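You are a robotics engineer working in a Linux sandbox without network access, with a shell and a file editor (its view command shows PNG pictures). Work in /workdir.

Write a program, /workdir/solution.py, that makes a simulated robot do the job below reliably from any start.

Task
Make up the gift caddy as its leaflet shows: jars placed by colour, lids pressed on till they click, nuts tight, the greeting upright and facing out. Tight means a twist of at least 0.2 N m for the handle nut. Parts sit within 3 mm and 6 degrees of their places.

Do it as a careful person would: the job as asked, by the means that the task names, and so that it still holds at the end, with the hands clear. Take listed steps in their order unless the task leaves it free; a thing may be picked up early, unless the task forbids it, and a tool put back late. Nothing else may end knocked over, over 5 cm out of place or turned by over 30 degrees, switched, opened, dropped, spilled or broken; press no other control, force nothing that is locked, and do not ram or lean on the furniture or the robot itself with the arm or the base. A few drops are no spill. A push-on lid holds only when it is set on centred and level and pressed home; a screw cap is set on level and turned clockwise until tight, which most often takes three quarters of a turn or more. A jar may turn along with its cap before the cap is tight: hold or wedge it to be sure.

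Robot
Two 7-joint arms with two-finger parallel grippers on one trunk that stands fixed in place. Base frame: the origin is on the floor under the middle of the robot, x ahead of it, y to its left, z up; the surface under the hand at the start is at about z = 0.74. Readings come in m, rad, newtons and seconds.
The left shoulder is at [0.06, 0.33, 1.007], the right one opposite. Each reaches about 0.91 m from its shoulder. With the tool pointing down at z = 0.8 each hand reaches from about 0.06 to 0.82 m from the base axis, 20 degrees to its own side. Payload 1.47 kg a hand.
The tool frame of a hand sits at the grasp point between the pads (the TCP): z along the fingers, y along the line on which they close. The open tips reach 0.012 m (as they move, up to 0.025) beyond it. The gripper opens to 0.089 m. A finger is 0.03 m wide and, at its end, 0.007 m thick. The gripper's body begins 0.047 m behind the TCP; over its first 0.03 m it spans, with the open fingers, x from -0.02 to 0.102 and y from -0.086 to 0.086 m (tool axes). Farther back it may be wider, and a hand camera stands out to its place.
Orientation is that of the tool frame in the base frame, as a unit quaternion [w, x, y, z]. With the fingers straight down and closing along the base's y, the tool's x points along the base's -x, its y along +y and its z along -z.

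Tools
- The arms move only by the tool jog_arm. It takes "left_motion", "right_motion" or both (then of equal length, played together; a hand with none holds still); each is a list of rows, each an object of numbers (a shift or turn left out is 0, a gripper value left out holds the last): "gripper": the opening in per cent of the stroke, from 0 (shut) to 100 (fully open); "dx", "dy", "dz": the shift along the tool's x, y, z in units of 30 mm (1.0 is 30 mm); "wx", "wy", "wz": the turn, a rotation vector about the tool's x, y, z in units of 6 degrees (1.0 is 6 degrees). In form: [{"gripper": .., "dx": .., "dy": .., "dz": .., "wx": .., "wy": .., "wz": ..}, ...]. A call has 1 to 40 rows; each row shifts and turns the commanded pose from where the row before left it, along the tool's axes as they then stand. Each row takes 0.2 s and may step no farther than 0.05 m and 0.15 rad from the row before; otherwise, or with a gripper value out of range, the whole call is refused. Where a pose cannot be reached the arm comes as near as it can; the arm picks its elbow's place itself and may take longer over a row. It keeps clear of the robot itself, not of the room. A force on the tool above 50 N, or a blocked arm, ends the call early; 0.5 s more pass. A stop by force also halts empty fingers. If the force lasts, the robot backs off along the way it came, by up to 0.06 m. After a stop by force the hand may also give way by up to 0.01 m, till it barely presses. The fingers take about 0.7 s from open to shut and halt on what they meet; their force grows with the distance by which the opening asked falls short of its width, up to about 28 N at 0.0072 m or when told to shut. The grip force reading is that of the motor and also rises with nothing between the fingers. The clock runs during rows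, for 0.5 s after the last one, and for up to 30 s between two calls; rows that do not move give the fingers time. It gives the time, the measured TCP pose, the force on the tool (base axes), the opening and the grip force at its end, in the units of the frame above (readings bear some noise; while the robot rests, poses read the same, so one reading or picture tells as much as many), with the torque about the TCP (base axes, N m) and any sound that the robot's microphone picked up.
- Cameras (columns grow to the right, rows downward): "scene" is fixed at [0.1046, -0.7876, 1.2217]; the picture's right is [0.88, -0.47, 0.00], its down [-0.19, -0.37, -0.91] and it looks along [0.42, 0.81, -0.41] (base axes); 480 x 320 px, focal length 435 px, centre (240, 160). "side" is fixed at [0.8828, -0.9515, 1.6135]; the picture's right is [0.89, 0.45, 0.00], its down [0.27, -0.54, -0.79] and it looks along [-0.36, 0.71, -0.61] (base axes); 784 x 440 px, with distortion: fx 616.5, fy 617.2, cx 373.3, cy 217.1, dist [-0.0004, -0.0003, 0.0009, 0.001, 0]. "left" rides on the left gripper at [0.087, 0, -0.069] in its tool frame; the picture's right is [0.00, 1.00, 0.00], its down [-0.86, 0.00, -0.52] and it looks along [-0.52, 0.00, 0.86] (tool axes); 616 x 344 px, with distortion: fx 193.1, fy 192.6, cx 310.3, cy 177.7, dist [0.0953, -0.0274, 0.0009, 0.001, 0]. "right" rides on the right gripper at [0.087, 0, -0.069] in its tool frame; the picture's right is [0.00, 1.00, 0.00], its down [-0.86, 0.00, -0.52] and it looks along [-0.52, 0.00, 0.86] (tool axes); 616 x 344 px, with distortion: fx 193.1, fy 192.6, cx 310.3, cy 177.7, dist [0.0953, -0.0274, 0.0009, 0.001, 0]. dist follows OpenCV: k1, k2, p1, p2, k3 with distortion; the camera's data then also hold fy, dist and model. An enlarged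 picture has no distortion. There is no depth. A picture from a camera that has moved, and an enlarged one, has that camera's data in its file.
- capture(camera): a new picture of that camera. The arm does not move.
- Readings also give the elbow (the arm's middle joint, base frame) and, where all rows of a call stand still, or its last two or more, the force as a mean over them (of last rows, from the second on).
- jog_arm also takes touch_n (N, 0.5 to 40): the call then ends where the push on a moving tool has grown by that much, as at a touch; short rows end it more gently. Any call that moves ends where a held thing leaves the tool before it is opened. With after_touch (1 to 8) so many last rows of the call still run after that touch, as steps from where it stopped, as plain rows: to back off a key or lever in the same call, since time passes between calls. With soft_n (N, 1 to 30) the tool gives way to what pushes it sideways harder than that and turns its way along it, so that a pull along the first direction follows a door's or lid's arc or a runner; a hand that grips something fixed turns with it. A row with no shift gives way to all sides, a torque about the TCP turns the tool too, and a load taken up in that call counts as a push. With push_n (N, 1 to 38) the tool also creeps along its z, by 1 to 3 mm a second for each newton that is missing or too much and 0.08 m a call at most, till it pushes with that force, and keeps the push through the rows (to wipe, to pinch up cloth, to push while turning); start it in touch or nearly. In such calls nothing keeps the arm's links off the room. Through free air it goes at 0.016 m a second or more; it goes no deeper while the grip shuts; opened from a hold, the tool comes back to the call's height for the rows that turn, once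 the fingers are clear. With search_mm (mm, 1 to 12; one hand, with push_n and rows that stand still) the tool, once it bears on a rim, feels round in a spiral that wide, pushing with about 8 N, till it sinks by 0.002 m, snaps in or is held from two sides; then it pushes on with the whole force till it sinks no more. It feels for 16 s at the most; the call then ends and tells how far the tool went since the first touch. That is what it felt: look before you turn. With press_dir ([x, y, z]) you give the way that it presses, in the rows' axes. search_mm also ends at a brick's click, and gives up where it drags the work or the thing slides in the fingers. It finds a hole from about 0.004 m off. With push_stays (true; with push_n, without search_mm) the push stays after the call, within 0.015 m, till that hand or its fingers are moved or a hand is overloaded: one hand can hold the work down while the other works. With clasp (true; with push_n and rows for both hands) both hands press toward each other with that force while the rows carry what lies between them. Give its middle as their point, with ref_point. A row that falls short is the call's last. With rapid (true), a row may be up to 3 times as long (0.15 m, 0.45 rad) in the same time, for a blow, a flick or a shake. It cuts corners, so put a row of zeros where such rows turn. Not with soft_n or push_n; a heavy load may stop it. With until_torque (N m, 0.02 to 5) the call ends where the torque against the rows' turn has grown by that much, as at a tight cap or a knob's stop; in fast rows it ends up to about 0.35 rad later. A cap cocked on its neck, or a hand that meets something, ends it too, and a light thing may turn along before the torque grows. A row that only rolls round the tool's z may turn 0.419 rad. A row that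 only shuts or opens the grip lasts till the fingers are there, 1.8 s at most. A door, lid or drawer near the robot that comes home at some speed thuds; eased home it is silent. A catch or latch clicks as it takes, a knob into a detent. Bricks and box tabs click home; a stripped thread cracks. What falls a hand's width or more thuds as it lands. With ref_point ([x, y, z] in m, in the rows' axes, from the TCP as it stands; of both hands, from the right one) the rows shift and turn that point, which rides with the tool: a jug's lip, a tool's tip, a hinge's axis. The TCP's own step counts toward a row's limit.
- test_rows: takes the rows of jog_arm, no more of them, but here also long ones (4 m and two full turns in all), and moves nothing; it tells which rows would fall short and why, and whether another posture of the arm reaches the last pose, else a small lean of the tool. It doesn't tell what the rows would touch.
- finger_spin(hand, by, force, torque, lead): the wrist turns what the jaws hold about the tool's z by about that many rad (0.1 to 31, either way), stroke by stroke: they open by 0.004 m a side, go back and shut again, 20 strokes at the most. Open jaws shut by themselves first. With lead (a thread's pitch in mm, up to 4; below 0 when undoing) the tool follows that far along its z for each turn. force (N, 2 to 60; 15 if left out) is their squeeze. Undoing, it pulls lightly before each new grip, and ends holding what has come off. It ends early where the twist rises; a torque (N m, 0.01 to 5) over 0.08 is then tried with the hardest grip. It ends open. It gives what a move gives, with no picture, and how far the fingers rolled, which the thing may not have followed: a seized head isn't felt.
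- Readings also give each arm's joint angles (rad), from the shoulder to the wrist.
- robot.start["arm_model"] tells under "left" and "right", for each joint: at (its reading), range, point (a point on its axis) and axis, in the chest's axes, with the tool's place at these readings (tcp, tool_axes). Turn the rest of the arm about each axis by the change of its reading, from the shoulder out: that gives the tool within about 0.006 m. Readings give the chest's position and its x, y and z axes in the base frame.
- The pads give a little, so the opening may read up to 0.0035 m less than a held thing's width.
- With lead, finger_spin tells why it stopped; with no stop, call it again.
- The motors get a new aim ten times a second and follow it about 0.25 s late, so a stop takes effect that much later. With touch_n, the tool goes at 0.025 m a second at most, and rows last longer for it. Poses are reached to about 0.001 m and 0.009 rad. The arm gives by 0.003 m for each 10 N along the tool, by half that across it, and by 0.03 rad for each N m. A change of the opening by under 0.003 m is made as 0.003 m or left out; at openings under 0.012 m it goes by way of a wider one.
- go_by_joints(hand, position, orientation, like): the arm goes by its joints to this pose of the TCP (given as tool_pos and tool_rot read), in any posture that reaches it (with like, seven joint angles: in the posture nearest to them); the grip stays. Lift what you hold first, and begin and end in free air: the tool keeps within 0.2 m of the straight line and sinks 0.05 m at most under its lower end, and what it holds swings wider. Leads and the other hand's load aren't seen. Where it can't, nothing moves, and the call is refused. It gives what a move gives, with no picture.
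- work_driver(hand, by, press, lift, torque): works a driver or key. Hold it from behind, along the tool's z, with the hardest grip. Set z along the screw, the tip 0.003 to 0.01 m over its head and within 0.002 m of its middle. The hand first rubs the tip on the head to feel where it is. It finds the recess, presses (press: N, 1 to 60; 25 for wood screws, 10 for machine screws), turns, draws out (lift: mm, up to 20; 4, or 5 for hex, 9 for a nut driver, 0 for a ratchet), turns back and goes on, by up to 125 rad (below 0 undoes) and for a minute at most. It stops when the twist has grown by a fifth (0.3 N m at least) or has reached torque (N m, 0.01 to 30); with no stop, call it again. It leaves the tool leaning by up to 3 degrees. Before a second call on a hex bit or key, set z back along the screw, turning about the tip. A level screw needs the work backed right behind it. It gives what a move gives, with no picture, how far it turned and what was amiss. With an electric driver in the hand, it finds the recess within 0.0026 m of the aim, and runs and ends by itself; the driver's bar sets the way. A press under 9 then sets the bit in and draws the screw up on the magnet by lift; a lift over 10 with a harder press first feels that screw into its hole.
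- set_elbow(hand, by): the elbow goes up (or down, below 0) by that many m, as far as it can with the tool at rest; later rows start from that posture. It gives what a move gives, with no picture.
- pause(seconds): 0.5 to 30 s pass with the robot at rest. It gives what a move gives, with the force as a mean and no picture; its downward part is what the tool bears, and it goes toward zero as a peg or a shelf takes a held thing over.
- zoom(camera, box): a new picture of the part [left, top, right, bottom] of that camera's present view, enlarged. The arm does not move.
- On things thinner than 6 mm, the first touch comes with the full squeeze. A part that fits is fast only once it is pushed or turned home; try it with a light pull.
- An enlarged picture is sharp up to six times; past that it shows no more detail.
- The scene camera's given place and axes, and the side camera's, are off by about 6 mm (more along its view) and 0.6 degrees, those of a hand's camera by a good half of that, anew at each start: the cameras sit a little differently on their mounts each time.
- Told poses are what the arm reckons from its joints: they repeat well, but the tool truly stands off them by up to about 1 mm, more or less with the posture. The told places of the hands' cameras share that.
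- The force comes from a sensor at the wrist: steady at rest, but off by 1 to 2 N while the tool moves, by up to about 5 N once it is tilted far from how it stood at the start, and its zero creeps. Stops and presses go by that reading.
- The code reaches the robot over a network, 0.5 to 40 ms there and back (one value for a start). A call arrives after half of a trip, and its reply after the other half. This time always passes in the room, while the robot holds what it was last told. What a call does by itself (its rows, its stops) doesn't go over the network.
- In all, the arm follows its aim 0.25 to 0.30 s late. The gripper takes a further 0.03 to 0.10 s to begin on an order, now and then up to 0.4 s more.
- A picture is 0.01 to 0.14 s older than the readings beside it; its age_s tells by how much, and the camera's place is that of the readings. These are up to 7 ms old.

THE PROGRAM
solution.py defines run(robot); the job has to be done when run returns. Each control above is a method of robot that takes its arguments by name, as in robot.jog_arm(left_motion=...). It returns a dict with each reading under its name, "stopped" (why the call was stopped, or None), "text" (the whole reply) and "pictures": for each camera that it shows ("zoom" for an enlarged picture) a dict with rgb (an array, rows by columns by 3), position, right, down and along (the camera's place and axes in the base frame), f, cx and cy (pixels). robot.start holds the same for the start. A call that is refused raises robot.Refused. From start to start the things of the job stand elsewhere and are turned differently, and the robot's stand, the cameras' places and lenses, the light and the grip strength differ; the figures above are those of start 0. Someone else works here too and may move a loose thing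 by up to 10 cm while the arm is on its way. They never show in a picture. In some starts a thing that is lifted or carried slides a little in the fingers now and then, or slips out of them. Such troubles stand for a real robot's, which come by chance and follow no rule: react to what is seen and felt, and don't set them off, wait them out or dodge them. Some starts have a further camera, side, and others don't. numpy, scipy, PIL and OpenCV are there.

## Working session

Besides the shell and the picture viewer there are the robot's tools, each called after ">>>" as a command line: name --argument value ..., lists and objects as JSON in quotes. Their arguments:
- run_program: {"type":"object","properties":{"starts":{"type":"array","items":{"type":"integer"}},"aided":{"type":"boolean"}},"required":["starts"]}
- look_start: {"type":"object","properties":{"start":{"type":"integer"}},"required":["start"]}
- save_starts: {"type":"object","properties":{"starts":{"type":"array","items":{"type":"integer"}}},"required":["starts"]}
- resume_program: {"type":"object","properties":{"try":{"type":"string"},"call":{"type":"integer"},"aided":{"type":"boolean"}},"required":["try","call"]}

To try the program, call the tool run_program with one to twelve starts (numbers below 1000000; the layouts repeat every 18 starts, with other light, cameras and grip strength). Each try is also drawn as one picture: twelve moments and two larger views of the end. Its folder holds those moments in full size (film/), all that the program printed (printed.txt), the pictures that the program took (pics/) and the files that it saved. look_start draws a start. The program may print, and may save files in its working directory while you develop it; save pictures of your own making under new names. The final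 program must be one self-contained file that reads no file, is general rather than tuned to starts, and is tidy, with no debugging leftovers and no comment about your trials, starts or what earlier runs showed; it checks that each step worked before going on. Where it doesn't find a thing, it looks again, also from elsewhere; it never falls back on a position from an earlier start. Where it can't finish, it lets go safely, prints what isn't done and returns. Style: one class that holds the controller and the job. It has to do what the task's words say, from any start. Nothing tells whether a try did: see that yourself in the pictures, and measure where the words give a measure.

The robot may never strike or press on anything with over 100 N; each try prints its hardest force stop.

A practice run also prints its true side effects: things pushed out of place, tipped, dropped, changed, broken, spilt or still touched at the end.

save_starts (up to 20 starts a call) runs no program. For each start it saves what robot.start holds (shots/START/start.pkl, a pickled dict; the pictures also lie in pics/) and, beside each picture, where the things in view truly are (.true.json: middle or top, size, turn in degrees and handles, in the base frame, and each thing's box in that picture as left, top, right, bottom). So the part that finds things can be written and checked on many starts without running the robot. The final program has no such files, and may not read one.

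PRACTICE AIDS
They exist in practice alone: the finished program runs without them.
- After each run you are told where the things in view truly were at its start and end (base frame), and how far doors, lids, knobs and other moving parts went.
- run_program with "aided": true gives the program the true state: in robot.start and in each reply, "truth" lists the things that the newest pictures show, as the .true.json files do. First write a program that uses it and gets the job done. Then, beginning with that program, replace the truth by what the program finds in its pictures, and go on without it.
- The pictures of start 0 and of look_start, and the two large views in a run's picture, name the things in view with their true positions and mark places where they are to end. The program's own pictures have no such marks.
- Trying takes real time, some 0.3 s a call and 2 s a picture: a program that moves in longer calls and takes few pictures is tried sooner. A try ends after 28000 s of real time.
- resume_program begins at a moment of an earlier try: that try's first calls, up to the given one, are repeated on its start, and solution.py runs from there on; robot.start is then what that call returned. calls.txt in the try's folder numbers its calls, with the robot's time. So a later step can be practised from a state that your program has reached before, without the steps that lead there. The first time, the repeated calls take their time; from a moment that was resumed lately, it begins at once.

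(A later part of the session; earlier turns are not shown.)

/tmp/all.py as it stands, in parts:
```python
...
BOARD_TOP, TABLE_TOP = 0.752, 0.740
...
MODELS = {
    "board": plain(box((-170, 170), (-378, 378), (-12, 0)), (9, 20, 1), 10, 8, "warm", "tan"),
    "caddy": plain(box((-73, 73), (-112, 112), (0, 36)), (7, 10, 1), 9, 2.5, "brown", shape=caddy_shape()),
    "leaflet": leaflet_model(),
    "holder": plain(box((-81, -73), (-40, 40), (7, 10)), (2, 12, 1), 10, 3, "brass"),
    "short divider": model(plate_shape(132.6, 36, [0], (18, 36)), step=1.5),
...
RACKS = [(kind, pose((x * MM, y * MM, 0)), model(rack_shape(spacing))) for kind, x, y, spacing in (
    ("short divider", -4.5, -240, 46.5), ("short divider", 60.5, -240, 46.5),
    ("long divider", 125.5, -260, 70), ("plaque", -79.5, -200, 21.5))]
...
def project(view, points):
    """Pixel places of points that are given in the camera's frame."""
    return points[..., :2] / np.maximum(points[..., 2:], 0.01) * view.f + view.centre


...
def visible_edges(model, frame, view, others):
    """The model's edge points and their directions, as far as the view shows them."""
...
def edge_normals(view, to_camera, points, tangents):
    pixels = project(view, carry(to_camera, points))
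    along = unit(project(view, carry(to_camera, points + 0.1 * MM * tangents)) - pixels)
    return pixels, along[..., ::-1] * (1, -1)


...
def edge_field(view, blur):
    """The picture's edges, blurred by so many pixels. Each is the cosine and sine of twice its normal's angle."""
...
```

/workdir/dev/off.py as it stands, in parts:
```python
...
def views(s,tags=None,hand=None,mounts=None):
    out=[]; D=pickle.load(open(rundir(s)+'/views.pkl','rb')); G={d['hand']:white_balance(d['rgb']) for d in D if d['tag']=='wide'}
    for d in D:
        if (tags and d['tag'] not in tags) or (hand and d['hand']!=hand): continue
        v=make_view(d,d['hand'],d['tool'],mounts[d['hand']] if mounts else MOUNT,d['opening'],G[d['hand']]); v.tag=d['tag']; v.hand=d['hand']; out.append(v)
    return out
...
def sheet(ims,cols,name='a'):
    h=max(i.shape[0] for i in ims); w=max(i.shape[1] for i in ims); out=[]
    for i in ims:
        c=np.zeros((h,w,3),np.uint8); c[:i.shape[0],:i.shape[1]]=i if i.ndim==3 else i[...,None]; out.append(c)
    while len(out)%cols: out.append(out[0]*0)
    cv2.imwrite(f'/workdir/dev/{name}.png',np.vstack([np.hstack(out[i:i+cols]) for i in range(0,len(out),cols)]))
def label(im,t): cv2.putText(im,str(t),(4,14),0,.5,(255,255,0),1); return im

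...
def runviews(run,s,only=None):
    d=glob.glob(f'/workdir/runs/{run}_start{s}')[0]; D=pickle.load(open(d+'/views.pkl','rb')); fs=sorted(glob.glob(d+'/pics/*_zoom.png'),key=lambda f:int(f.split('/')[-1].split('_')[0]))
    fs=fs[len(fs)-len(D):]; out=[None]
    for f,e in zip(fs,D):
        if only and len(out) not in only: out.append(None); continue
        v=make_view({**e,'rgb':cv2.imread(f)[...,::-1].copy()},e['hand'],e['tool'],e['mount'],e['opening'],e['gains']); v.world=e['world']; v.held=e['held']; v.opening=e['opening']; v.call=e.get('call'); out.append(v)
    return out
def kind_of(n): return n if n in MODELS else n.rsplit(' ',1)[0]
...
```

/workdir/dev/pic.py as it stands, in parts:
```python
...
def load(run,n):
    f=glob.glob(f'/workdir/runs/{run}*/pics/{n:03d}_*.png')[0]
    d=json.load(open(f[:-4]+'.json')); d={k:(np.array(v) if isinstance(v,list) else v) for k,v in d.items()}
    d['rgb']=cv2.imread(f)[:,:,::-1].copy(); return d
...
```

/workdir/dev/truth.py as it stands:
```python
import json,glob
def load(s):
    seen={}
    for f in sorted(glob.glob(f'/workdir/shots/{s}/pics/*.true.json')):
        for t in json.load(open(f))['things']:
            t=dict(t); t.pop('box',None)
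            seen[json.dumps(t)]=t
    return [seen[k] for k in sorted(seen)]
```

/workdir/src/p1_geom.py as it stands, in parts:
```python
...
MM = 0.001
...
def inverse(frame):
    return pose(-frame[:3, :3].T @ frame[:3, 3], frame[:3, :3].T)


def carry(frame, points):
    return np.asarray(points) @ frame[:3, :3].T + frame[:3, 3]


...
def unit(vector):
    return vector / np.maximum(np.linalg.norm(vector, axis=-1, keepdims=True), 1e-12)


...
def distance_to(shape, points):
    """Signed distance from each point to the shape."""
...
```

```bash
cd /workdir; cat src/p8_steps.py src/p9_run.py; cat dev/tail.py
```

```text
    # ------------------------------------------------------------ the steps

    def rise(self, hand):
        """Leave the work gently, and go up above everything."""
        frame, bodies = self.aim[hand], self.bodies(hand)
        if lowest(bodies, frame) < SAFE_Z - 0.005:
            rungs = self.ladder(hand, frame, SAFE_Z - lowest(bodies, frame)) if self.held[hand] \
                else self.way_out(hand, frame, bodies[0][0])
            rungs = rungs or [frame, lifted(frame, 0.05)]
            self.move(hand, *self.through(hand, rungs[1:3], 0.007), *rungs[3:])

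    def let_go(self, hand, width):
        self.held[hand] = None
        self.set_grip(hand, max(width + NARROW, 0.0125, self.opening(hand)))

    def grip(self, hand, thing, grasp):
        """Shut the fingers, and check that they have the thing between them."""
        self.set_grip(hand, 0)
        print("GRIP", hand, thing.name, round(self.opening(hand) * 1000, 1), show(self.tool(hand), self.aim[hand]))  # DEV
        if not max(grasp.width - 0.005, MM) < self.opening(hand) < grasp.width + 0.003:
            self.set_grip(hand, grasp.width + NARROW)
            raise RuntimeError(f"the fingers missed the {thing.kind}")
        self.held[hand], thing.grasp, thing.in_hand = thing, grasp, inverse(grasp.frame)

    def come_down(self, hand, thing, rungs):
        """Come down to a resting thing in two stages, with a look before each. rungs() gives the way up from it."""
        self.travel(hand, rungs()[-1], rungs()[:1])
        for level in (lowest([(thing.model, pose())], thing.frame) + 2 * thing.model.half[2] + 0.03, 0):
            if not self.confirm(thing, [self.picture_of(hand, thing, 0.015)]):
                raise RuntimeError(f"the {thing.kind} is not where it was")
            way = [rung for rung in rungs()[::-1]
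                   if lowest(self.bodies(hand), rung) >= level and rung[2, 3] < self.aim[hand][2, 3] + MM]
            if way:
                self.creep(hand, *way)

    def fetch(self, thing, pick):
        """Take hold of the thing as planned."""
        hand, grasp = pick.hand, pick.grasp

        def rungs():
            way = self.way_out(hand, thing.frame @ pick.turned @ grasp.frame, hand_at(self.opening(hand)))
            if way is None:
                raise RuntimeError(f"the {thing.kind} is out of reach")
            return way

        self.stand_by(hand, thing, pick.put)
        self.set_grip(hand, grasp.width + pick.slack)
        self.come_down(hand, thing, rungs)
        self.grip(hand, thing, grasp)
        thing.frame, thing.put = thing.frame @ pick.turned, pick.put

    def stand_by(self, hand, thing, put):
        """Have the other hand watch the place where the thing is to be put."""
        if put.place is None:
            self.make_way(hand)
        else:
            tool = self.goal(put.place) @ put.turned @ put.grasp.frame
            self.park(OTHER[hand], tool[:3, 3], tool[:3, 1])

    def hand_over(self, giver, thing, meeting):
        """Pass the thing to the other hand in the air."""
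        taker, grasp, second = OTHER[giver], thing.grasp, meeting.second

        def target():
            return self.tool(giver) @ thing.in_hand @ meeting.turned @ second.frame

        self.set_grip(taker, second.width + WIDE)
        self.travel(giver, meeting.frame @ grasp.frame)
        self.travel(taker, target() @ pose((0, 0, -APPROACH)), [target()])
        points = carry(self.tool(giver) @ thing.in_hand, thing.model.hull)
        self.measure_load(giver, [self.picture(hand, points, 0.025) for hand in (giver, taker)])
        if gap(hand_at(self.opening(taker)), target(), [(hand_at(self.opening(giver)), self.tool(giver))]) < 0.004:
            self.park(taker)
            return
        try:
            self.creep(taker, target() @ pose((0, 0, -APPROACH)), target(), step=0.005)
            self.held[giver] = None
            self.grip(taker, thing, second)
        except RuntimeError:
            self.held[giver] = thing if thing.frame is not None else None
            self.move(taker, self.aim[taker] @ pose((0, 0, -APPROACH)), step=0.01)
            self.park(taker)
            raise
        self.let_go(giver, grasp.width)
        self.move(giver, self.aim[giver] @ pose((0, 0, -APPROACH)), step=0.01, settle=0)
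        self.park(giver)

    def lower(self, hand, goal, entry):
        """Slide the load down to the goal, slowly where it enters and where it lands. Returns whether it went in."""
        marks = [(entry - 0.003, 0.0015), (0.005, 0.004)] if entry > 0.012 else []
        poses = [self.aim[hand]]
        for height, step in marks + [(-0.005, 0.0015)]:
            poses += straight(poses[-1], lifted(goal, height), step)
        stopped = self.jog(hand, poses[1:], touch_n=4)
        print("LOWER", (stopped or "")[:18], show(self.tool(hand), goal), self.state[hand + "_wrist_force"])  # DEV
        return self.tool(hand)[2, 3] - goal[2, 3] < min(0.009, entry - 0.0012)

    def insert(self, hand, thing, put):
        """Carry the held thing to its place or a rest, and set it in. Returns False if that has to be planned anew."""
        place, hover = put.place, put.place.entry + 0.012

        def target():
            return self.goal(place) @ put.turned @ inverse(thing.in_hand)

        def rungs(goal, height):
            way = self.ladder(hand, lifted(goal, hover), height)
            if way is None:
                raise RuntimeError(f"the place for the {thing.kind} is out of reach")
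            return way

        self.stand_by(hand, thing, put)
        points = np.vstack([carry(frame, body.hull) for body, frame in self.bodies(hand, lifted(target(), hover))])
        self.travel(hand, rungs(target(), skyline(self.obstacles())(points))[-1], [target()])
        while self.sight(hand, thing, place):
            goal = pose(self.goal(place)[:3, :2] @ SEARCH[thing.bumps % len(SEARCH)] * MM) @ target()
            height = (self.aim[hand] - goal)[2, 3] - hover
            if height > 0.035:
                self.creep(hand, *rungs(goal, height)[::-1])
                continue
            shift = self.arrive(hand, lifted(goal, place.entry + 0.005))
            if self.lower(hand, shift @ goal, place.entry):
                return True
            self.move(hand, lifted(self.aim[hand], (goal - self.aim[hand])[2, 3] + hover), step=0.004)
            thing.bumps += 1
            if thing.bumps % len(SEARCH) == 0:
                raise RuntimeError(f"the {thing.kind} does not go in")
        return False

    def deliver(self, hand, thing, put):
        """Set the held thing into its place or onto a rest, fasten it there, let go and check it."""
        place, final = put.place, put.place in self.open_places()
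        thing.frame = self.tool(hand) @ thing.in_hand
        in_place = final and thing.tries % 3 < 2 and self.seated(thing, place, 0.002)
        if not in_place and not self.insert(hand, thing, put):
            return
        thing.tries += final
        if final and thing.kind == "nut":
            self.tighten(hand, thing, place)
        frame = self.goal(place) if final else place.anchor.frame @ place.lies
        offset = carry(self.tool(hand) @ thing.in_hand, thing.model.middle) - carry(frame, thing.model.middle)
        thing.frame, thing.studied = pose(offset * (1, 1, 0)) @ frame, final or place.lies is place.home or place.anchor in self.racks
        self.let_go(hand, thing.grasp.width)
        if final and thing.kind == "lid":
            self.press(hand, thing)
        self.rise(hand)
        if final:
            self.accept(hand, thing, place)

    def accept(self, hand, thing, place):
        """Look at a thing that was set into its place, and count it as done if it sits well."""
        views = [self.picture_of(hand, self.caddy), self.picture_of(hand, thing)]
        self.track(self.caddy, views[:1], [])
        views.append(self.watch(hand, carry(thing.frame, thing.model.hull), self.caddy))
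        if not self.confirm(thing, views, height=2):
            raise RuntimeError(f"the {thing.kind} is not where it was put")
        print("DONE", thing.name, (np.array(misplacement(thing.kind, thing.frame, self.goal(place))) * 1000).round(1), show(thing.frame, self.goal(place)))  # DEV
        if thing.kind in ("lid", "nut") or self.seated(thing, place, (1.6 + 0.4 * thing.tries) * MM):
            thing.home, place.thing = inverse(self.caddy.frame) @ thing.frame, thing
            if place in self.steps[2]:
                self.steps[3][self.steps[2].index(place)].anchor = thing

    def press(self, hand, lid):
        """Press on a lid with the shut finger tips, harder step by step, till it clicks.

        Under the load the arm yields away from its shoulder, so each step steers against that.
        """
        top = pose(carry(lid.frame, (0, 0, 0.014 + tip_reach(0)))) @ spin(2, heading(self.aim[hand]) + 180) @ DOWN
        self.move(hand, lifted(self.aim[hand], 0.016), lifted(top, 0.008), step=0.007, settle=0)
        self.set_grip(hand, 0)
        inward = unit((self.chains[hand].points[0] - top[:3, 3]) * (1, 1, 0))
        idle, aim, clicked = np.array(self.state[hand + "_wrist_force"]), top, False
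        force = np.zeros(3)
        while not clicked and force[2] < 38 and aim[2, 3] > top[2, 3] - 0.04:
            drift = ((self.tool(hand) - top)[:3, 3] - 0.0002 * force) * (1, 1, 0)
            aim = pose(0.001 * inward - 0.7 * drift - 0.004 * UP) @ aim
            stopped = self.jog(hand, self.through(hand, [aim], 0.003) + [aim])
            force, clicked = self.state[hand + "_wrist_force"] - idle, "snap" in self.state.get("heard", "")
            if stopped:
                break
        print("PRESS", stopped, show(aim, top), show(self.tool(hand), top), force.round(1), self.state.get("heard"))  # DEV
        self.move(hand, top, lifted(top, 0.008), step=0.004, settle=0)
        if not clicked:
            raise RuntimeError("the lid did not click")

    def tighten(self, hand, nut, place):
        """Screw the nut down till it takes the torque."""
        self.held[hand], stopped = None, None
        for _ in range(5):
            stopped = self.call("finger_spin", hand=hand, by=31, force=20, torque=0.3, lead=1.0)
            self.lose_aim(hand)
            nut.frame = self.tool(hand) @ nut.in_hand
            print("SPIN", show(nut.frame, self.goal(place))[:16], stopped, self.state["fingers rolled"], self.opening(hand))  # DEV
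            if stopped:
                break
        if "torque asked" not in (stopped or "") or misplacement("nut", nut.frame, self.goal(place))[1] > 0.004:
            raise RuntimeError("the nut did not come tight")

    def open_places(self):
        """The places that are still empty in the leaflet's earliest unfinished step."""
        for step in self.steps:
            places = [place for place in step if place.thing is None]
            if places:
                return places
        return []

    def advance(self, places):
        """Take the next thing, or bring the held one a leg nearer to its place."""
        for hand, thing in self.held.items():
            if thing:
                put, thing.put = thing.put or self.replan(hand, thing, places), None
                print("LEG", self.state["clock"], hand, "handover" if put.place is None else "place" if put.place in places else "rest")  # DEV
                return self.hand_over(hand, thing, put) if put.place is None else self.deliver(hand, thing, put)
        chosen = self.choose(places)
        if chosen is None:
            raise RuntimeError("no part is in reach")
        thing, pick = chosen
        if not thing.studied and (lean(thing.frame) > 5 or abs(beyond(self.board.frame, thing.frame[:3, 3]).max()) < 0.025):
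            return self.study(self.nearer_hand(thing.frame[:3, 3]), thing)
        print("PLAN", self.state["clock"], thing.name, pick.hand, round(lean(inverse(pick.grasp.frame))), round(pick.total, 1))  # DEV
        self.failures[thing.name, pick.hand, id(pick.grasp)] += 1
        return self.fetch(thing, pick)

    def study(self, hand, thing):
        """Measure a thing from several sides."""
        views = self.look_round(hand, carry(thing.frame, thing.model.middle), thing.model.half.max(), 0.24, (0.1, 0.5, 0.9))
        if not self.relocate(thing, views):
            raise RuntimeError(f"the {thing.kind} is not where it was")
        thing.studied = True

    def free_hands(self):
        """Put down what is held, and bring both hands up."""
        for hand in HANDS:
            thing = self.held[hand]
            while self.held[hand]:
                self.deliver(hand, thing, self.put_aside(hand, thing))
            if lowest(self.bodies(hand), self.aim[hand]) < SAFE_Z - 0.005:
                self.set_grip(hand, max(self.opening(hand), 0.0125))
                self.rise(hand)

    def recover(self):
        """Get the hands free after a setback, and look at everything anew."""
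        self.free_hands()
        self.find_caddy([self.overview("left", 0.15)], self.caddy.frame[:3, 3], 0.14)
        self.take_stock()

    def work(self):
        self.survey()
        setbacks, upset = 0, False
        while self.open_places():
            try:
                if upset:
                    self.recover()
                    upset = False
                checkpoint(self)  # DEV
                self.advance(self.open_places())
            except RuntimeError as trouble:
                print("Setback:", trouble)
                setbacks, upset = setbacks + 1, True
                if setbacks > 2:
                    raise
        for hand in HANDS:
            self.park(hand)


def run(robot):
    CaddyJob(robot).work()


# ---- dev
import pickle, traceback, time, os
np.set_printoptions(suppress=True, linewidth=200)
def show(a, b):
    return str(np.r_[(a[:3, 3] - b[:3, 3]) * 1e3, np.degrees(turn_vector(a @ inverse(b)))].round(1).tolist()).replace(',', '')
def sounds(st):
    return [st['heard']] if st.get('heard') else []
VIEWS = []; LOG = []; TIMES = Counter(); CALLS = Counter()
_picture = CaddyJob.picture
def picture(self, hand, *a, **k):
    v = _picture(self, hand, *a, **k)
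    VIEWS.append(dict(hand=hand, f=v.f, cx=v.centre[0] + .5, cy=v.centre[1] + .5, tool=v.tool, opening=self.opening(hand), mount=self.mount[hand], gains=v.gains, call=sum(CALLS.values()),
        world={t.name: t.frame for t in (self.board, self.caddy, self.leaflet, *self.things)},
        held=self.held[hand] and (self.held[hand].name, self.held[hand].in_hand)))
    print(f"[{len(VIEWS)}]", end=" ")
    return v
CaddyJob.picture = picture
class Timed:
    def __init__(s, r): s.r = r; s.start = r.start; s.Refused = r.Refused
    def __getattr__(s, n):
        def f(**k):
            t = time.time()
            try:
                out = getattr(s.r, n)(**k)
                LOG.append((sum(CALLS.values()) + 1, n, {a: b for a, b in k.items() if 'motion' not in a}, {a: b for a, b in out.items() if a != 'pictures'}))
                for l in sounds(out): print('SOUND', sum(CALLS.values()) + 1, l[:200])
                return out
            finally: TIMES[n] += time.time() - t; CALLS[n] += 1
        return f
def checkpoint(j):
    n = sum(CALLS.values()); print('CK', n, end=' ')
    pickle.dump({**{k: v for k, v in vars(j).items() if k not in ('robot', 'state', 'plans', 'survey')}, 'start': {**j.robot.start, 'pictures': {h: j.robot.start['pictures'][h] for h in HANDS}}, 'calls': n}, open(f'ck_{n}.pkl', 'wb'))
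def run(robot):
    robot = Timed(robot); t0 = time.time(); now = robot.start
    if now['clock'] > 5:
        ck = pickle.load(open('/workdir/dev/ck.pkl', 'rb')); robot.start = ck.pop('start'); CALLS['before'] = ck.pop('calls')
        j = CaddyJob(robot); vars(j).update(ck); j.state = now; j.survey = lambda: None
        for t in j.things: t.model = MODELS[t.kind]
        j.caddy.model = MODELS['caddy']
        for step, told in zip(j.steps, STEPS):
            for pl, (k, h, e) in zip(step, told): pl.home, pl.entry = h, e * MM
    else:
        j = CaddyJob(robot)
    try:
        j.work()
    except Exception:
        print(traceback.format_exc()[-700:])
    pickle.dump(LOG, open('log.pkl', 'wb'))
    pickle.dump(VIEWS, open('views.pkl', 'wb'))
    print('END', j.state['clock'], round(time.time() - t0), {k: (CALLS[k], round(v)) for k, v in TIMES.items()})
    print('.' * 40 + '\n' + ' ' * 2500)
```

```bash
cd /workdir; cat dev/off.py; cat dev/fake.py; cat dev/see.py; cat dev/drop.py; cat dev/log.sh; ls runs
```

```text
import glob,pickle,sys,json,time
sys.path.insert(0,'/workdir/dev')
import truth as _t
for _f in sorted(glob.glob('/workdir/src/p[1-4]*.py')): exec(compile(open(_f).read(),_f,'exec'))
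import os; _t2='/tmp/job%d.py'%os.getpid(); open(_t2,'w').write(''.join(open(_f).read() for _f in sorted(glob.glob('/workdir/src/p[5-9]*.py'))))
exec(compile(open(_t2).read(),_t2,'exec'))
def show(a,b): return str(np.r_[(a[:3, 3] - b[:3, 3]) * 1e3, np.degrees(turn_vector(a @ inverse(b)))].round(1).tolist()).replace(',', '')
def rundir(s): return [d for d in sorted(glob.glob(f'/workdir/runs/*_start{s}')) if d.split('/')[-1][:3] in('009','010','011')][-1]
def views(s,tags=None,hand=None,mounts=None):
    out=[]; D=pickle.load(open(rundir(s)+'/views.pkl','rb')); G={d['hand']:white_balance(d['rgb']) for d in D if d['tag']=='wide'}
    for d in D:
        if (tags and d['tag'] not in tags) or (hand and d['hand']!=hand): continue
        v=make_view(d,d['hand'],d['tool'],mounts[d['hand']] if mounts else MOUNT,d['opening'],G[d['hand']]); v.tag=d['tag']; v.hand=d['hand']; out.append(v)
    return out
truth=_t.load
def draw(v,items,k=1,img=None):
    im=cv2.resize((v.rgb if img is None else img)[...,::-1].copy(),None,fx=k,fy=k,interpolation=cv2.INTER_CUBIC)
    for it in items:
        m,fr=it[:2]; col=it[2] if len(it)>2 else (255,255,0)
        p,_=visible_edges(m,fr,v,[])
        for q in (project(v,carry(inverse(v.camera)@fr,p))+.5)*k-.5: im[min(int(round(q[1])),im.shape[0]-1),min(int(round(q[0])),im.shape[1]-1)]=col
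    return im
def sheet(ims,cols,name='a'):
    h=max(i.shape[0] for i in ims); w=max(i.shape[1] for i in ims); out=[]
    for i in ims:
        c=np.zeros((h,w,3),np.uint8); c[:i.shape[0],:i.shape[1]]=i if i.ndim==3 else i[...,None]; out.append(c)
    while len(out)%cols: out.append(out[0]*0)
    cv2.imwrite(f'/workdir/dev/{name}.png',np.vstack([np.hstack(out[i:i+cols]) for i in range(0,len(out),cols)]))
def label(im,t): cv2.putText(im,str(t),(4,14),0,.5,(255,255,0),1); return im

def true_caddy(s):
    t=[t for t in truth(s) if 'caddy' in t['name']][0]
    return pose(np.array(t['centre'])-[0,0,.073])@spin(2,t['yaw']+90)@pose((.0045,0,0))
def err(a,b):
    d=inverse(b)@a; return np.r_[(a[:3,3]-b[:3,3])*1e3,np.degrees(turn_vector(d))].round(1)
np.set_printoptions(suppress=True,linewidth=200)
def runviews(run,s,only=None):
    d=glob.glob(f'/workdir/runs/{run}_start{s}')[0]; D=pickle.load(open(d+'/views.pkl','rb')); fs=sorted(glob.glob(d+'/pics/*_zoom.png'),key=lambda f:int(f.split('/')[-1].split('_')[0]))
    fs=fs[len(fs)-len(D):]; out=[None]
    for f,e in zip(fs,D):
        if only and len(out) not in only: out.append(None); continue
        v=make_view({**e,'rgb':cv2.imread(f)[...,::-1].copy()},e['hand'],e['tool'],e['mount'],e['opening'],e['gains']); v.world=e['world']; v.held=e['held']; v.opening=e['opening']; v.call=e.get('call'); out.append(v)
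    return out
def kind_of(n): return n if n in MODELS else n.rsplit(' ',1)[0]
def drawworld(v,k=1):
    it=[(MODELS[kind_of(n)],f) for n,f in v.world.items() if f is not None and not (v.held and v.held[0]==n)]
    if v.held: it.append((MODELS[kind_of(v.held[0])],v.tool@v.held[1],(0,255,0)))
    return draw(v,it,k)
from plan import *
import traceback, builtins
class Refused(Exception): pass
def ik_near(chain,goal,q):
    q=q.copy()
    for _ in range(30):
        tool,points,axes=forward(chain,q)
        miss=np.r_[goal[:3,3]-tool[:3,3],0.3*cv2.Rodrigues(goal[:3,:3]@tool[:3,:3].T)[0].ravel()]
        if np.linalg.norm(miss)<2e-4: return q
        S=np.vstack([np.cross(axes,tool[:3,3]-points).T,0.3*axes.T]); S[:,2]=0
        q=q+S.T@np.linalg.solve(S@S.T+1e-4*np.eye(6),miss)
    return None
class Fake:
    Refused=Refused
    def __init__(s,start):
        s.start=start; s.st={k:v for k,v in start.items() if k!='pictures'}; s.st['stopped']=None; s.width={}; s.notes=[]; s.n=0
    def attach(s,j): s.j=j; s.aim={h:j.tool(h) for h in HANDS}
    def put(s,h):
        a=s.aim[h]; x,y,z,w=Rotation.from_matrix(a[:3,:3]).as_quat()
        s.st[h+'_tool_pos']=a[:3,3].tolist(); s.st[h+'_tool_rot']=[w,x,y,z]
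    def note(s,t):
        fr=[f.name for f in traceback.extract_stack() if 'job' in f.filename][2:]
        t=t+' @'+'>'.join(fr[:4])
        if not s.notes or s.notes[-1].split('@')[1]!=t.split('@')[1]: s.notes.append(t); j=s.j; j.out+=f' <{t}>'
    def jog_arm(s,**k):
        s.st=dict(s.st); s.n+=1; j=s.j
        for h in HANDS:
            for row in k.get(h+'_motion',[]):
                v=np.array([row.get(a,0) for a in('dx','dy','dz','wx','wy','wz')])*([.03]*3+[np.radians(6)]*3)
                if np.linalg.norm(v[:3])>.05 or np.linalg.norm(v[3:])>.15: raise Refused(f'row too long {v}')
                s.aim[h]=s.aim[h]@nudge(v); s.st['clock']+=max(.2,np.linalg.norm(v[:3])/.025 if 'touch_n' in k else 0)
                if 'gripper' in row: s.st[h+'_opening']=max(row['gripper']/100*STROKE,s.width.get(h,0) if row['gripper']==0 else 0); s.st['clock']+=.6
                if not v.any(): continue
                q=ik_near(j.chains[h],s.aim[h],np.array(s.st[h+'_joint angles']))
                if q is None or (q<j.chains[h].limits[:,0]).any() or (q>j.chains[h].limits[:,1]).any(): s.note(f'{h} IK {q if q is None else q.round(2)}')
                if q is not None: s.st[h+'_joint angles']=q.tolist()
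                if j.board.frame is not None and s.check:
                    ob=j.obstacles()+j.bodies(OTHER[h],s.aim[OTHER[h]])[:1]
                    g=[gap(b,f,ob,0.002) for b,f in j.bodies(h,s.aim[h])]
                    if min(g)<(-.001 if "touch_n" in k else .0005) and not s.quiet: s.note(f'{h} gap {np.round(np.array(g)*1e3,1)}')
            s.put(h)
        s.st['clock']+=.5
        return s.st
    def go_by_joints(s,hand,position,orientation,like):
        s.st=dict(s.st); s.st[hand+'_joint angles']=like; s.st['clock']+=1; s.n+=1; return s.st
    check=True; quiet=False
class FakeJob(CaddyJob):
    def survey(s): pass
    def picture(s,hand,points=None,border=0): return Record(tool=s.tool(hand),hand=hand)
    def confirm(s,*a,**k): return True
    def track(s,*a,**k): return True
    def watch(s,*a,**k): return None
    def measure_load(s,*a,**k): return False
    def study(s,hand,thing):
        s.look_round(hand, carry(thing.frame, thing.model.middle), thing.model.half.max(), 0.24, (0.1, 0.5, 0.9)); thing.studied=True
    def grip(s,hand,thing,grasp):
        s.robot.width[hand]=grasp.width; CaddyJob.grip(s,hand,thing,grasp); s.robot.width[hand]=0
        s.out+=f" {hand[0]}{round(180-lean(s.aim[hand])) or ''}"
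    def lower(s,hand,goal,entry):
        s.robot.quiet=True; s.jog(hand,s.through(hand,[goal]),touch_n=4); s.robot.quiet=False; return True
    def press(s,hand,lid): pass
    def tighten(s,hand,nut,place): pass
    def hand_over(s,*a): s.out+='>H'; return CaddyJob.hand_over(s,*a)
    def deliver(s,hand,thing,put):
        if put.place not in s.open_places(): s.out+='>rest'
        return CaddyJob.deliver(s,hand,thing,put)
    def recover(s): raise
def fakejob(s):
    b=job(s); r=Fake(b.robot.start); j=FakeJob(r); r.attach(j); j.out=''
    j.board.frame,j.caddy.frame,j.leaflet.frame,j.racks=b.board.frame,b.caddy.frame,b.leaflet.frame,b.racks
    for t,u in zip(j.things,b.things): t.frame=u.frame
    return j
def quiet(*a,**k): pass
import off; off.print=quiet; off.checkpoint=quiet
def go(j,until=None):
    last=None; t0=time.time()
    try:
        while j.open_places() and not (until and until(j)):
            p=j.open_places()
            if p[0].kind[-3:]!=last: last=p[0].kind[-3:]; j.out+=' | '+last
            j.advance(p)
            if time.time()-t0>400: j.out+=' SLOW'; break
    except RuntimeError as e:
        j.out+=f' FAIL {e} @'+'>'.join(f.name for f in traceback.extract_tb(e.__traceback__)[1:] if 'job' in f.filename)
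    return j.out+f" clock {j.state['clock']:.0f} cpu {time.time()-t0:.0f}"
if __name__=='__main__':
    for s in map(int,sys.argv[1:]):
        j=fakejob(s)
        for h in HANDS: j.park(h)
        print(s,go(j),flush=True)
from off import *
# see.py run start cols idx... [r]  (r = raw)
raw=sys.argv[-1]=='r'; a=sys.argv[1:-1] if raw else sys.argv[1:]
V=runviews(a[0],a[1],set(map(int,a[3:])))
sheet([label(V[int(i)].rgb[...,::-1].copy() if raw else drawworld(V[int(i)]),f'{i} c{V[int(i)].call}') for i in a[3:]],int(a[2]))


# ---- dev: drop things and take pictures of them
SETS = []
def drop_work(j):
    j.survey()
    rng = np.random.default_rng(int(abs(j.robot.start['pictures']['left']['f']) * 1000))
    filled = rng.random() < 0.6
    kinds = ['short divider', 'long divider', 'short divider', 'plaque', 'lid', 'nut', 'green jar', 'bar']
    if filled:
        try:
            while sum(t.home is not None for t in j.things) < 6: j.advance(j.open_places())
        except RuntimeError as e: print('SETBACK', e); j.free_hands()
        kinds = ['lid', 'jar', 'nut', 'lid', 'plaque', 'jar', 'bar', 'nut']
    for kind in kinds:
        try:
            j.plans = {}
            offers = [(s.cost + g.cost, t, s) for t in j.things if t.kind.endswith(kind) and t.home is None and t.frame is not None
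                      for g in grasps(t.kind)[:6] for h in HANDS for s in [j.stance(h, t, g, t.frame, WIDE)] if s]
            if not offers: continue
            _, thing, pick = min(offers, key=lambda o: o[0]); hand = pick.hand; pick.put = Record(place=None)
            mid = carry(thing.frame, thing.model.middle)
            share = rng.choice([rng.uniform(0.1, 0.6), rng.uniform(0.75, 1.0)], p=[.6, .4])
            xy = mid + share * (j.caddy.frame[:3, 3] - mid) + np.r_[rng.uniform(-.01, .04), rng.uniform(-.03, .03), 0]
            thing.last_seen = mid
            j.fetch(thing, pick)
            tool = pose((xy - mid) * (1, 1, 0) + mid) @ spin(2, rng.uniform(-30, 30)) @ spin(0, rng.uniform(-12, 12)) @ spin(1, rng.uniform(-12, 12)) @ pose(-mid) @ j.aim[hand]
            points = np.vstack([carry(f, b.hull) for b, f in j.bodies(hand, tool)])
            j.travel(hand, lifted(tool, skyline(j.obstacles())(points) + rng.uniform(0.0, 0.03)))
            thing.last_seen = carry(j.tool(hand) @ thing.in_hand, thing.model.middle)
            j.held[hand] = thing.frame = None
            j.set_grip(hand, thing.grasp.width + 0.02)
        except RuntimeError as e:
            print('TROUBLE', kind, e)
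            if j.held[hand]: j.held[hand] = None; j.set_grip(hand, thing.grasp.width + 0.02)
            thing.frame = None
        try:
            j.rise(hand); j.set_grip(hand, STROKE)
            target = np.r_[thing.last_seen[:2], BOARD_TOP + 0.01]; hand = j.nearer_hand(target)
            frames = j.viewpoints(hand, target, 0.27, 0); top = j.viewpoints(hand, target, 0.3, 28)
            chosen = [frames[round(s * (len(frames) - 1))] for s in (0, .25, .5, .75, 1)]; chosen.insert(3, top[len(top) // 2])
            j.make_way(hand); first = len(VIEWS) + 1
            for frame in chosen[::-1] if j.joints(hand)[6] > 0 else chosen:
                j.travel(hand, frame)
                j.picture(hand, target + rim(cylinder(150, (0, 30)), 0))
                j.picture(hand, target + rim(cylinder(80, (0, 30)), 0))
            SETS.append(dict(name=thing.name, target=target, first=first, last=len(VIEWS), truth=j.state.get('truth')))
            pickle.dump(SETS, open('sets.pkl', 'wb'))
        except (RuntimeError, IndexError) as e: print('LOOK', e)
CaddyJob.work = drop_work
#!/bin/bash
# log.sh run_dir_prefix : the printed text, compact
for d in /workdir/runs/$1*; do echo "== $d"; grep -v '^ *$' $d/printed.txt | sed 's/-0\.0\b/0/g; s/\b0\.0\b/0/g; s/stopped in //' | cut -c1-${W:-230}; done
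002_start0
003_start0
004_start0
005_start0
006_start0
007_start0
008_start0
009_start17
010_start0
010_start1
010_start2
010_start3
010_start4
010_start5
010_start6
010_start7
010_start8
010_start9
011_start10
011_start11
011_start12
011_start13
011_start14
011_start15
011_start16
012_start4
013_start4
014_start14
014_start3
014_start5
015_start0
015_start14
015_start3
015_start5
016_start3
017_start3
018_start3
019_start18
019_start19
019_start20
019_start21
019_start22
019_start23
019_start24
019_start25
019_start26
019_start27
019_start28
019_start29
020_start24
021_start0
021_start1
021_start2
021_start4
022_start10
022_start13
022_start14
022_start22
022_start3
022_start32
022_start5
022_start8
```

```bash
cd /workdir; for d in runs/019* runs/021* runs/022*; do echo "$d: $(grep -n -i -o -E '(the [a-z ]+ slipped out|Setback.*|TROUBLE.*|SETBACK.*)' $d/printed.txt | cut -c1-70 | tr '\n' ';')"; done; cat dev/plan.py | head -40; ls runs/022_start3 | head -20
```

```text
runs/019_start18: 8:Setback: stopped in row 8 (right hand): the held thing left the tool;71:Setback: stopped in row 1 (left hand): the held thing left the tool;74:Setback: the yellow jar is not where it was;
runs/019_start19: 
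runs/019_start20: 8:Setback: stopped in row 5 (left hand): the held thing left the tool;;16:Setback: a part is missing;17:Setback: a part is missing;
runs/019_start21: 20:Setback: the short divider does not go in;27:Setback: the short divider does not go in;34:Setback: the short divider does not go in;
runs/019_start22: 13:Setback: the short divider does not go in;20:Setback: the short divider does not go in;68:Setback: stopped in row 10 (left hand): the held thing left the too;
runs/019_start23: 121:Setback: stopped in row 34 (left hand): the arm was blocked (forea;124:Setback: stopped in row 34 (left hand): the arm was blocked (forea;127:Setback: stopped in row 34 (left hand): the arm was blocked (forea;
runs/019_start24: 62:Setback: stopped in row 11 (left hand): the arm was blocked (forear;63:Setback: the left hand fell short;64:Setback: stopped in row 3 (left hand): the arm was blocked (forearm;
runs/019_start25: 65:Setback: stopped in row 5 (left hand): the held thing left the tool;66:Setback: a part is missing;67:Setback: a part is missing;
runs/019_start26: 15:Setback: stopped in row 16 (right hand): the held thing left the to;16:Setback: a part is missing;17:Setback: a part is missing;
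runs/019_start27: 64:Setback: stopped in row 4 (left hand): the held thing left the tool;67:Setback: the orange jar is not where it was;70:Setback: the orange jar is not where it was;
runs/019_start28: 
runs/019_start29: 41:Setback: the yellow jar is not where it was;65:Setback: stopped in row 11 (left hand): the arm was blocked (forear;68:Setback: stopped in row 11 (left hand): the arm was blocked (forear;
runs/021_start0: 73:Setback: no free way for the right hand;81:Setback: no free way for the right hand;90:Setback: the yellow jar does not go in;
runs/021_start1: 25:Setback: no free way for the right hand;26:Setback: no free way for the right hand;27:Setback: no free way for the right hand;
runs/021_start2: 77:Setback: the yellow jar is not where it was;83:Setback: the caddy is not where it was;122:Setback: the jar is not where it was;
runs/021_start4: 115:Setback: the jar is not where it was;123:Setback: the jar is not where it was;124:Setback: the lid slipped out;136:the lid slipped out;
runs/022_start10: 24:SETBACK the long divider slipped out;
runs/022_start13: 52:SETBACK the long divider is not where it was;
runs/022_start14: 73:TROUBLE bar the bar slipped out;77:TROUBLE nut the fingers missed the nut;
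runs/022_start22: 
runs/022_start3: 73:TROUBLE bar no free way for the right hand;
runs/022_start32: 
runs/022_start5: 
runs/022_start8: 
from off import *
M=pickle.load(open('/workdir/dev/mounts.pkl','rb')); W=pickle.load(open('/workdir/dev/world.pkl','rb')); L=pickle.load(open('/workdir/dev/leaf.pkl','rb'))
def show(a,b): return ''
def job(s):
    j=CaddyJob(Record(start=pickle.load(open(f'/workdir/shots/{s}/start.pkl','rb'))))
    j.board.frame=b=M[s]['board']; j.caddy.frame=M[s]['leftcaddy']; j.leaflet.frame=L[s]
    j.racks=[Record(name=f'rack {i}',model=m,frame=b@f) for i,(_,f,m) in enumerate(RACKS)]
    for k,f in W[s]+[(k,b@f) for k,f,_ in RACKS]:
        next(t for t in j.things if t.kind==k and t.frame is None).frame=f
    return j
def play(j,limit=400):
    t0=time.time(); out=''; last=None
    while j.open_places():
        places=j.open_places()
        if places[0].kind[-3:]!=last: out+=' | '+places[0].kind[-3:]; last=places[0].kind[-3:]
        t1=time.time(); c=j.choose(places)
        if c is None:
            out+=f' FAIL{[p.name for p in places]}({time.time()-t1:.0f}s)'
            for p in places:
                t=next(t for t in j.things if t.kind==p.kind and t.home is None); t.frame=j.goal(p); t.home=inverse(j.caddy.frame)@t.frame; p.thing=t
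                if p in j.steps[2]: j.steps[3][j.steps[2].index(p)].anchor=t
            continue
        thing,p=c; hand=p.hand; tool=thing.frame@p.turned@p.grasp.frame
        out+=f" {hand[0]}{round(180-lean(tool)) or ''}"+(f'({p.total:.0f})' if p.total>4 else ''); put=p.put
        thing.grasp=p.grasp; thing.in_hand=inverse(p.grasp.frame); j.held[hand]=thing
        while put.place is None:
            j.held[hand]=None; hand=OTHER[hand]; j.held[hand]=thing; thing.grasp=put.second; thing.in_hand=inverse(put.second.frame); out+='>H'
            put=j.replan(hand,thing,places)
        j.held[hand]=None
        if put.place in places:
            thing.frame=j.goal(put.place); thing.home=inverse(j.caddy.frame)@thing.frame; put.place.thing=thing
            if put.place in j.steps[2]: j.steps[3][j.steps[2].index(put.place)].anchor=thing
        else:
            thing.frame=put.place.anchor.frame@put.place.lies; out+='>rest'+('L' if lean(thing.frame)>45 else '')
        if time.time()-t1>4: out+=f'[{time.time()-t1:.0f}s]'
        if time.time()-t0>limit: out+='SLOW'; break
    return out+f' {time.time()-t0:.0f}s'
if __name__=='__main__':
  for s in map(int,sys.argv[1:]):
    print(s,play(job(s)),flush=True)
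calls.txt
film
film.png
log.pkl
pics
printed.txt
sets.pkl
solution.py
views.pkl
```

```bash
cd /workdir; cat > dev/sets.py <<'E'
from off import *
for s in (3,5,10,13,14,22,32):
    S=pickle.load(open(f'/workdir/runs/022_start{s}/sets.pkl','rb'))
    print(s,[(e['name'],e['first']) for e in S])
print(S[0]['truth'][:2])
E
cd dev; python3 sets.py
```

```text
3 [('lid 9', 70), ('yellow jar 4', 84), ('nut 17', 98), ('lid 12', 112), ('plaque 18', 126), ('green jar 6', 140), ('bar 15', 154), ('nut 16', 168)]
5 [('lid 10', 89), ('green jar 5', 103), ('nut 16', 117), ('lid 13', 131), ('plaque 18', 145), ('yellow jar 4', 159), ('bar 15', 173), ('nut 17', 187)]
10 [('lid 14', 37), ('green jar 6', 51), ('nut 17', 65), ('lid 11', 79), ('plaque 18', 93), ('yellow jar 4', 107), ('bar 15', 121), ('nut 16', 135)]
13 [('lid 11', 136), ('green jar 6', 150), ('nut 16', 164), ('lid 12', 178), ('plaque 18', 192), ('yellow jar 3', 206), ('bar 15', 220), ('nut 17', 234)]
14 [('lid 11', 78), ('yellow jar 4', 92), ('nut 17', 106), ('lid 9', 120), ('plaque 18', 134), ('orange jar 7', 148), ('bar 15', 162), ('nut 16', 176)]
22 [('lid 11', 76), ('yellow jar 4', 90), ('nut 16', 104), ('lid 9', 118), ('plaque 18', 132), ('orange jar 8', 146), ('bar 15', 160), ('nut 17', 174)]
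32 [('lid 11', 81), ('yellow jar 4', 95), ('nut 16', 109), ('lid 13', 123), ('plaque 18', 137), ('green jar 6', 151), ('bar 15', 165), ('nut 17', 179)]
[{'name': 'gift caddy', 'centre': [0.509, 0.115, 0.825], 'size': [0.224, 0.155, 0.146], 'yaw': -90.0, 'tilt': 0, 'foot_top_z': [0.752, 0.898]}, {'name': 'long divider', 'centre': [0.513, 0.114, 0.778], 'size': [0.198, 0.004, 0.036], 'yaw': -90.0, 'tilt': 0, 'foot_top_z': [0.76, 0.796]}]
```

```bash
cd /workdir/dev; cat > sets.py <<'E'
from off import *
STARTS=(3,5,10,13,14,22,32)
def load(s,i,which=0):
    e=pickle.load(open(f'/workdir/runs/022_start{s}/sets.pkl','rb'))[i]
    idx=list(range(e['first']+which,e['last']+1,2)); V=runviews('022',s,set(idx)); V=[V[k] for k in idx]
    w=V[0].world; kind=kind_of(e['name'])
    others=[(MODELS[kind_of(n)],f) for n,f in w.items() if f is not None and n!='board']+[(m,w['board']@f) for _,f,m in RACKS]
    tr=[t for t in e['truth'] if kind.split()[-1] in t['name']]
    return Record(kind=kind,views=V,others=others,board=w['board'],target=e['target'],truth=tr,world=w)
E
cat > t.py <<'E'
from sets import *
ims=[]
for s in (3,5,10):
  for i in range(8):
    d=load(s,i); v=d.views[3]
    ims.append(label(cv2.resize(v.rgb[:,136:480,::-1].copy(),None,fx=.7,fy=.7,interpolation=cv2.INTER_AREA),f'{s}/{i} {d.kind}'))
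print(v.rgb.shape,v.f,v.grain)
sheet(ims,8)
E
python3 t.py
```

```text
(346, 616, 3) 275.0 0.004326599184423685
```

View /workdir/dev/a.png

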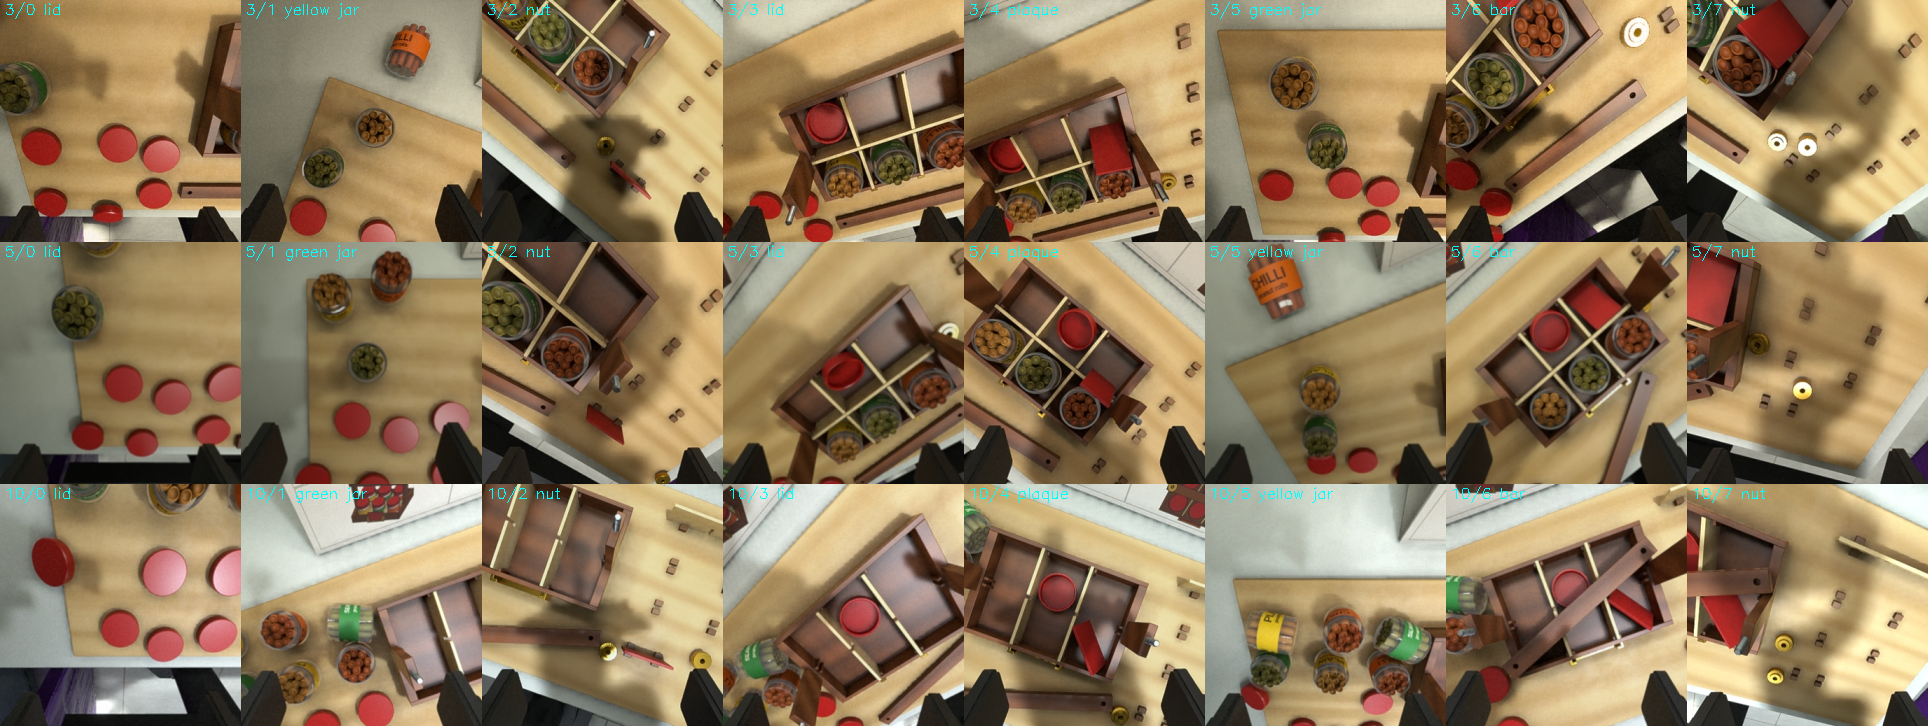

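```bash
cd /workdir/dev; cat > wire.py <<'E'
from sets import *
from scipy.spatial import cKDTree

def doubled(normals):
    x, y = np.moveaxis(normals, -1, 0)
    return np.stack([x * x - y * y, 2 * x * y], -1)

def strange_edges(view, others):
    """The picture's edge pixels that no known thing accounts for, with their doubled normals."""
    edge_field(view, 1)
    rows, columns = np.nonzero(view.maps["edges"].any(2))
    pixels, values = np.c_[columns, rows].astype(np.float32), view.maps["edges"][rows, columns]
    known = [np.full((1, 4), -99.0)]
    for model, frame in others:
        places, normals = edge_normals(view, inverse(view.camera) @ frame, *visible_edges(model, frame, view, others))
        known.append(np.c_[places, 3 * doubled(normals)])
    strange = cKDTree(np.vstack(known)).query(np.c_[pixels, 3 * unit(values)], distance_upper_bound=2.2)[0] > 2.2
    return pixels[strange], values[strange]

def rays_and_planes(view, pixels, values):
    """For each edge pixel, the direction of its ray and the normal of the plane through the eye and the edge."""
    flat = (pixels - view.centre) / view.f
    angle = 0.5 * np.arctan2(values[..., 1], values[..., 0])
    x, y = np.cos(angle), np.sin(angle)
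    rays, planes = np.dstack([flat[..., 0], flat[..., 1], 1 + 0 * x])[0], np.stack([x, y, -x * flat[..., 0] - y * flat[..., 1]], -1)
    return unit(rays) @ view.camera[:3, :3].T, unit(planes) @ view.camera[:3, :3].T

def wires(views, middle, reach, others, top=0.1, need=2.6):
    found, tables = [], []
    for view in views:
        pixels, values = strange_edges(view, others)
        blank = np.ones(view.free.shape, np.uint8)
        blank[pixels[:, 1].astype(int), pixels[:, 0].astype(int)] = 0
        distance, labels = cv2.distanceTransformWithLabels(blank, cv2.DIST_L2, 5, labelType=cv2.DIST_LABEL_PIXEL)
        scale = max(1.0, 0.8 * MM * view.f / np.linalg.norm(view.camera[:3, 3] - middle))
        tables.append((np.exp(-0.5 * (distance / scale) ** 2).astype(np.float32), labels - 1, *rays_and_planes(view, pixels, values)))
    heights = np.arange(TABLE_TOP - MM, BOARD_TOP + top, 0.8 * MM)
    for view, (_, _, rays, planes) in zip(views, tables):
        eye = view.camera[:3, 3]
        chosen = np.flatnonzero(np.linalg.norm(np.cross(rays, middle - eye), axis=1) < reach)[::2]
        rays, along = rays[chosen], np.cross(rays[chosen], planes[chosen])
        points = (eye + rays[:, None] * ((heights - eye[2]) / np.minimum(rays[:, 2:], -0.1))[..., None]).astype(np.float32)
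        rest = [(other, table) for other, table in zip(views, tables) if other is not view]
        pixels = [project(other, carry(inverse(other.camera).astype(np.float32), points)) for other, _ in rest]
        pixels = [np.clip(np.round(p), 0, np.array(other.free.shape[::-1]) - 1).astype(np.int16) for p, (other, _) in zip(pixels, rest)]
        weights = np.stack([table[0][p[..., 1], p[..., 0]] for p, (_, table) in zip(pixels, rest)], -1)
        i, k = np.nonzero(weights.sum(2) > need - 1)
        normals = np.stack([table[3][table[1][p[i, k, 1], p[i, k, 0]]] for p, (_, table) in zip(pixels, rest)], 1)
        tangents = unit(np.cross(normals, planes[chosen][i, None]))
        agree = (weights[i, k, None] * np.exp(-0.5 * (np.einsum("nja,nia->nji", tangents, normals) / 0.1) ** 2))
        scores = np.zeros(points.shape[:2]); scores[i, k] = agree.sum(2).max(1)
        best = (k == scores.argmax(1)[i]) & (scores[i, k] > need - 1)
        w = agree[best, agree[best].sum(2).argmax(1)]
        p0 = planes[chosen][i[best]]
        M = np.einsum("ni,nia,nib->nab", w, normals[best], normals[best]) + p0[:, :, None] * p0[:, None]
        vals, vecs = np.linalg.eigh(M)
        found.append(np.c_[points[i[best], k[best]], vecs[:, :, 0], scores[i[best], k[best]] + 1, vals[:, 1]])
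    found = np.vstack(found)
    found = found[np.linalg.norm((found[:, :3] - middle)[:, :2], axis=1) < reach]
    for model, frame in others:
        found = found[distance_to(model.shape, carry(inverse(frame), found[:, :3])) > 1.5 * MM]
    return found

def plot(w, mid, R=.15, k=1400):
    im=np.zeros((int(2*R*k)+140,int(2*R*k),3),np.uint8)
    for r in w[np.argsort(w[:,6])]:
        c=cv2.applyColorMap(np.uint8([[np.clip((r[2]-.735)/.1*255+25,0,255)]]),cv2.COLORMAP_TURBO)[0,0].tolist()
        a=r[:3]-mid-r[3:6]*.001; b=r[:3]-mid+r[3:6]*.001
        cv2.line(im,(int((R-a[1])*k),int((R-a[0])*k)),(int((R-b[1])*k),int((R-b[0])*k)),c,1)
        cv2.line(im,(int((R-a[1])*k),int(2*R*k+110-a[2]*k)),(int((R-b[1])*k),int(2*R*k+110-b[2]*k)),c,1)
    return im
if __name__=='__main__':
    ims=[]
    for s,i in((3,3),(3,4),(5,3),(10,6),(10,1),(10,2),(10,0),(10,5)):
        d=load(s,i); t=time.time(); w=wires(d.views,d.target,.15,d.others+[(MODELS['board'],d.board)],need=3.3)
        print(s,i,len(w),round(time.time()-t,1)); ims.append(label(plot(w[w[:,7]>.05],d.target),f'{s}/{i} {d.kind}'))
    sheet(ims,4)
E
python3 wire.py
```

```text
3 3 3364 2.3
3 4 4611 2.3
5 3 2981 1.9
10 6 8374 2.2
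10 1 6298 2.6
10 2 2672 1.7
10 0 6065 1.8
10 5 9822 3.2
```

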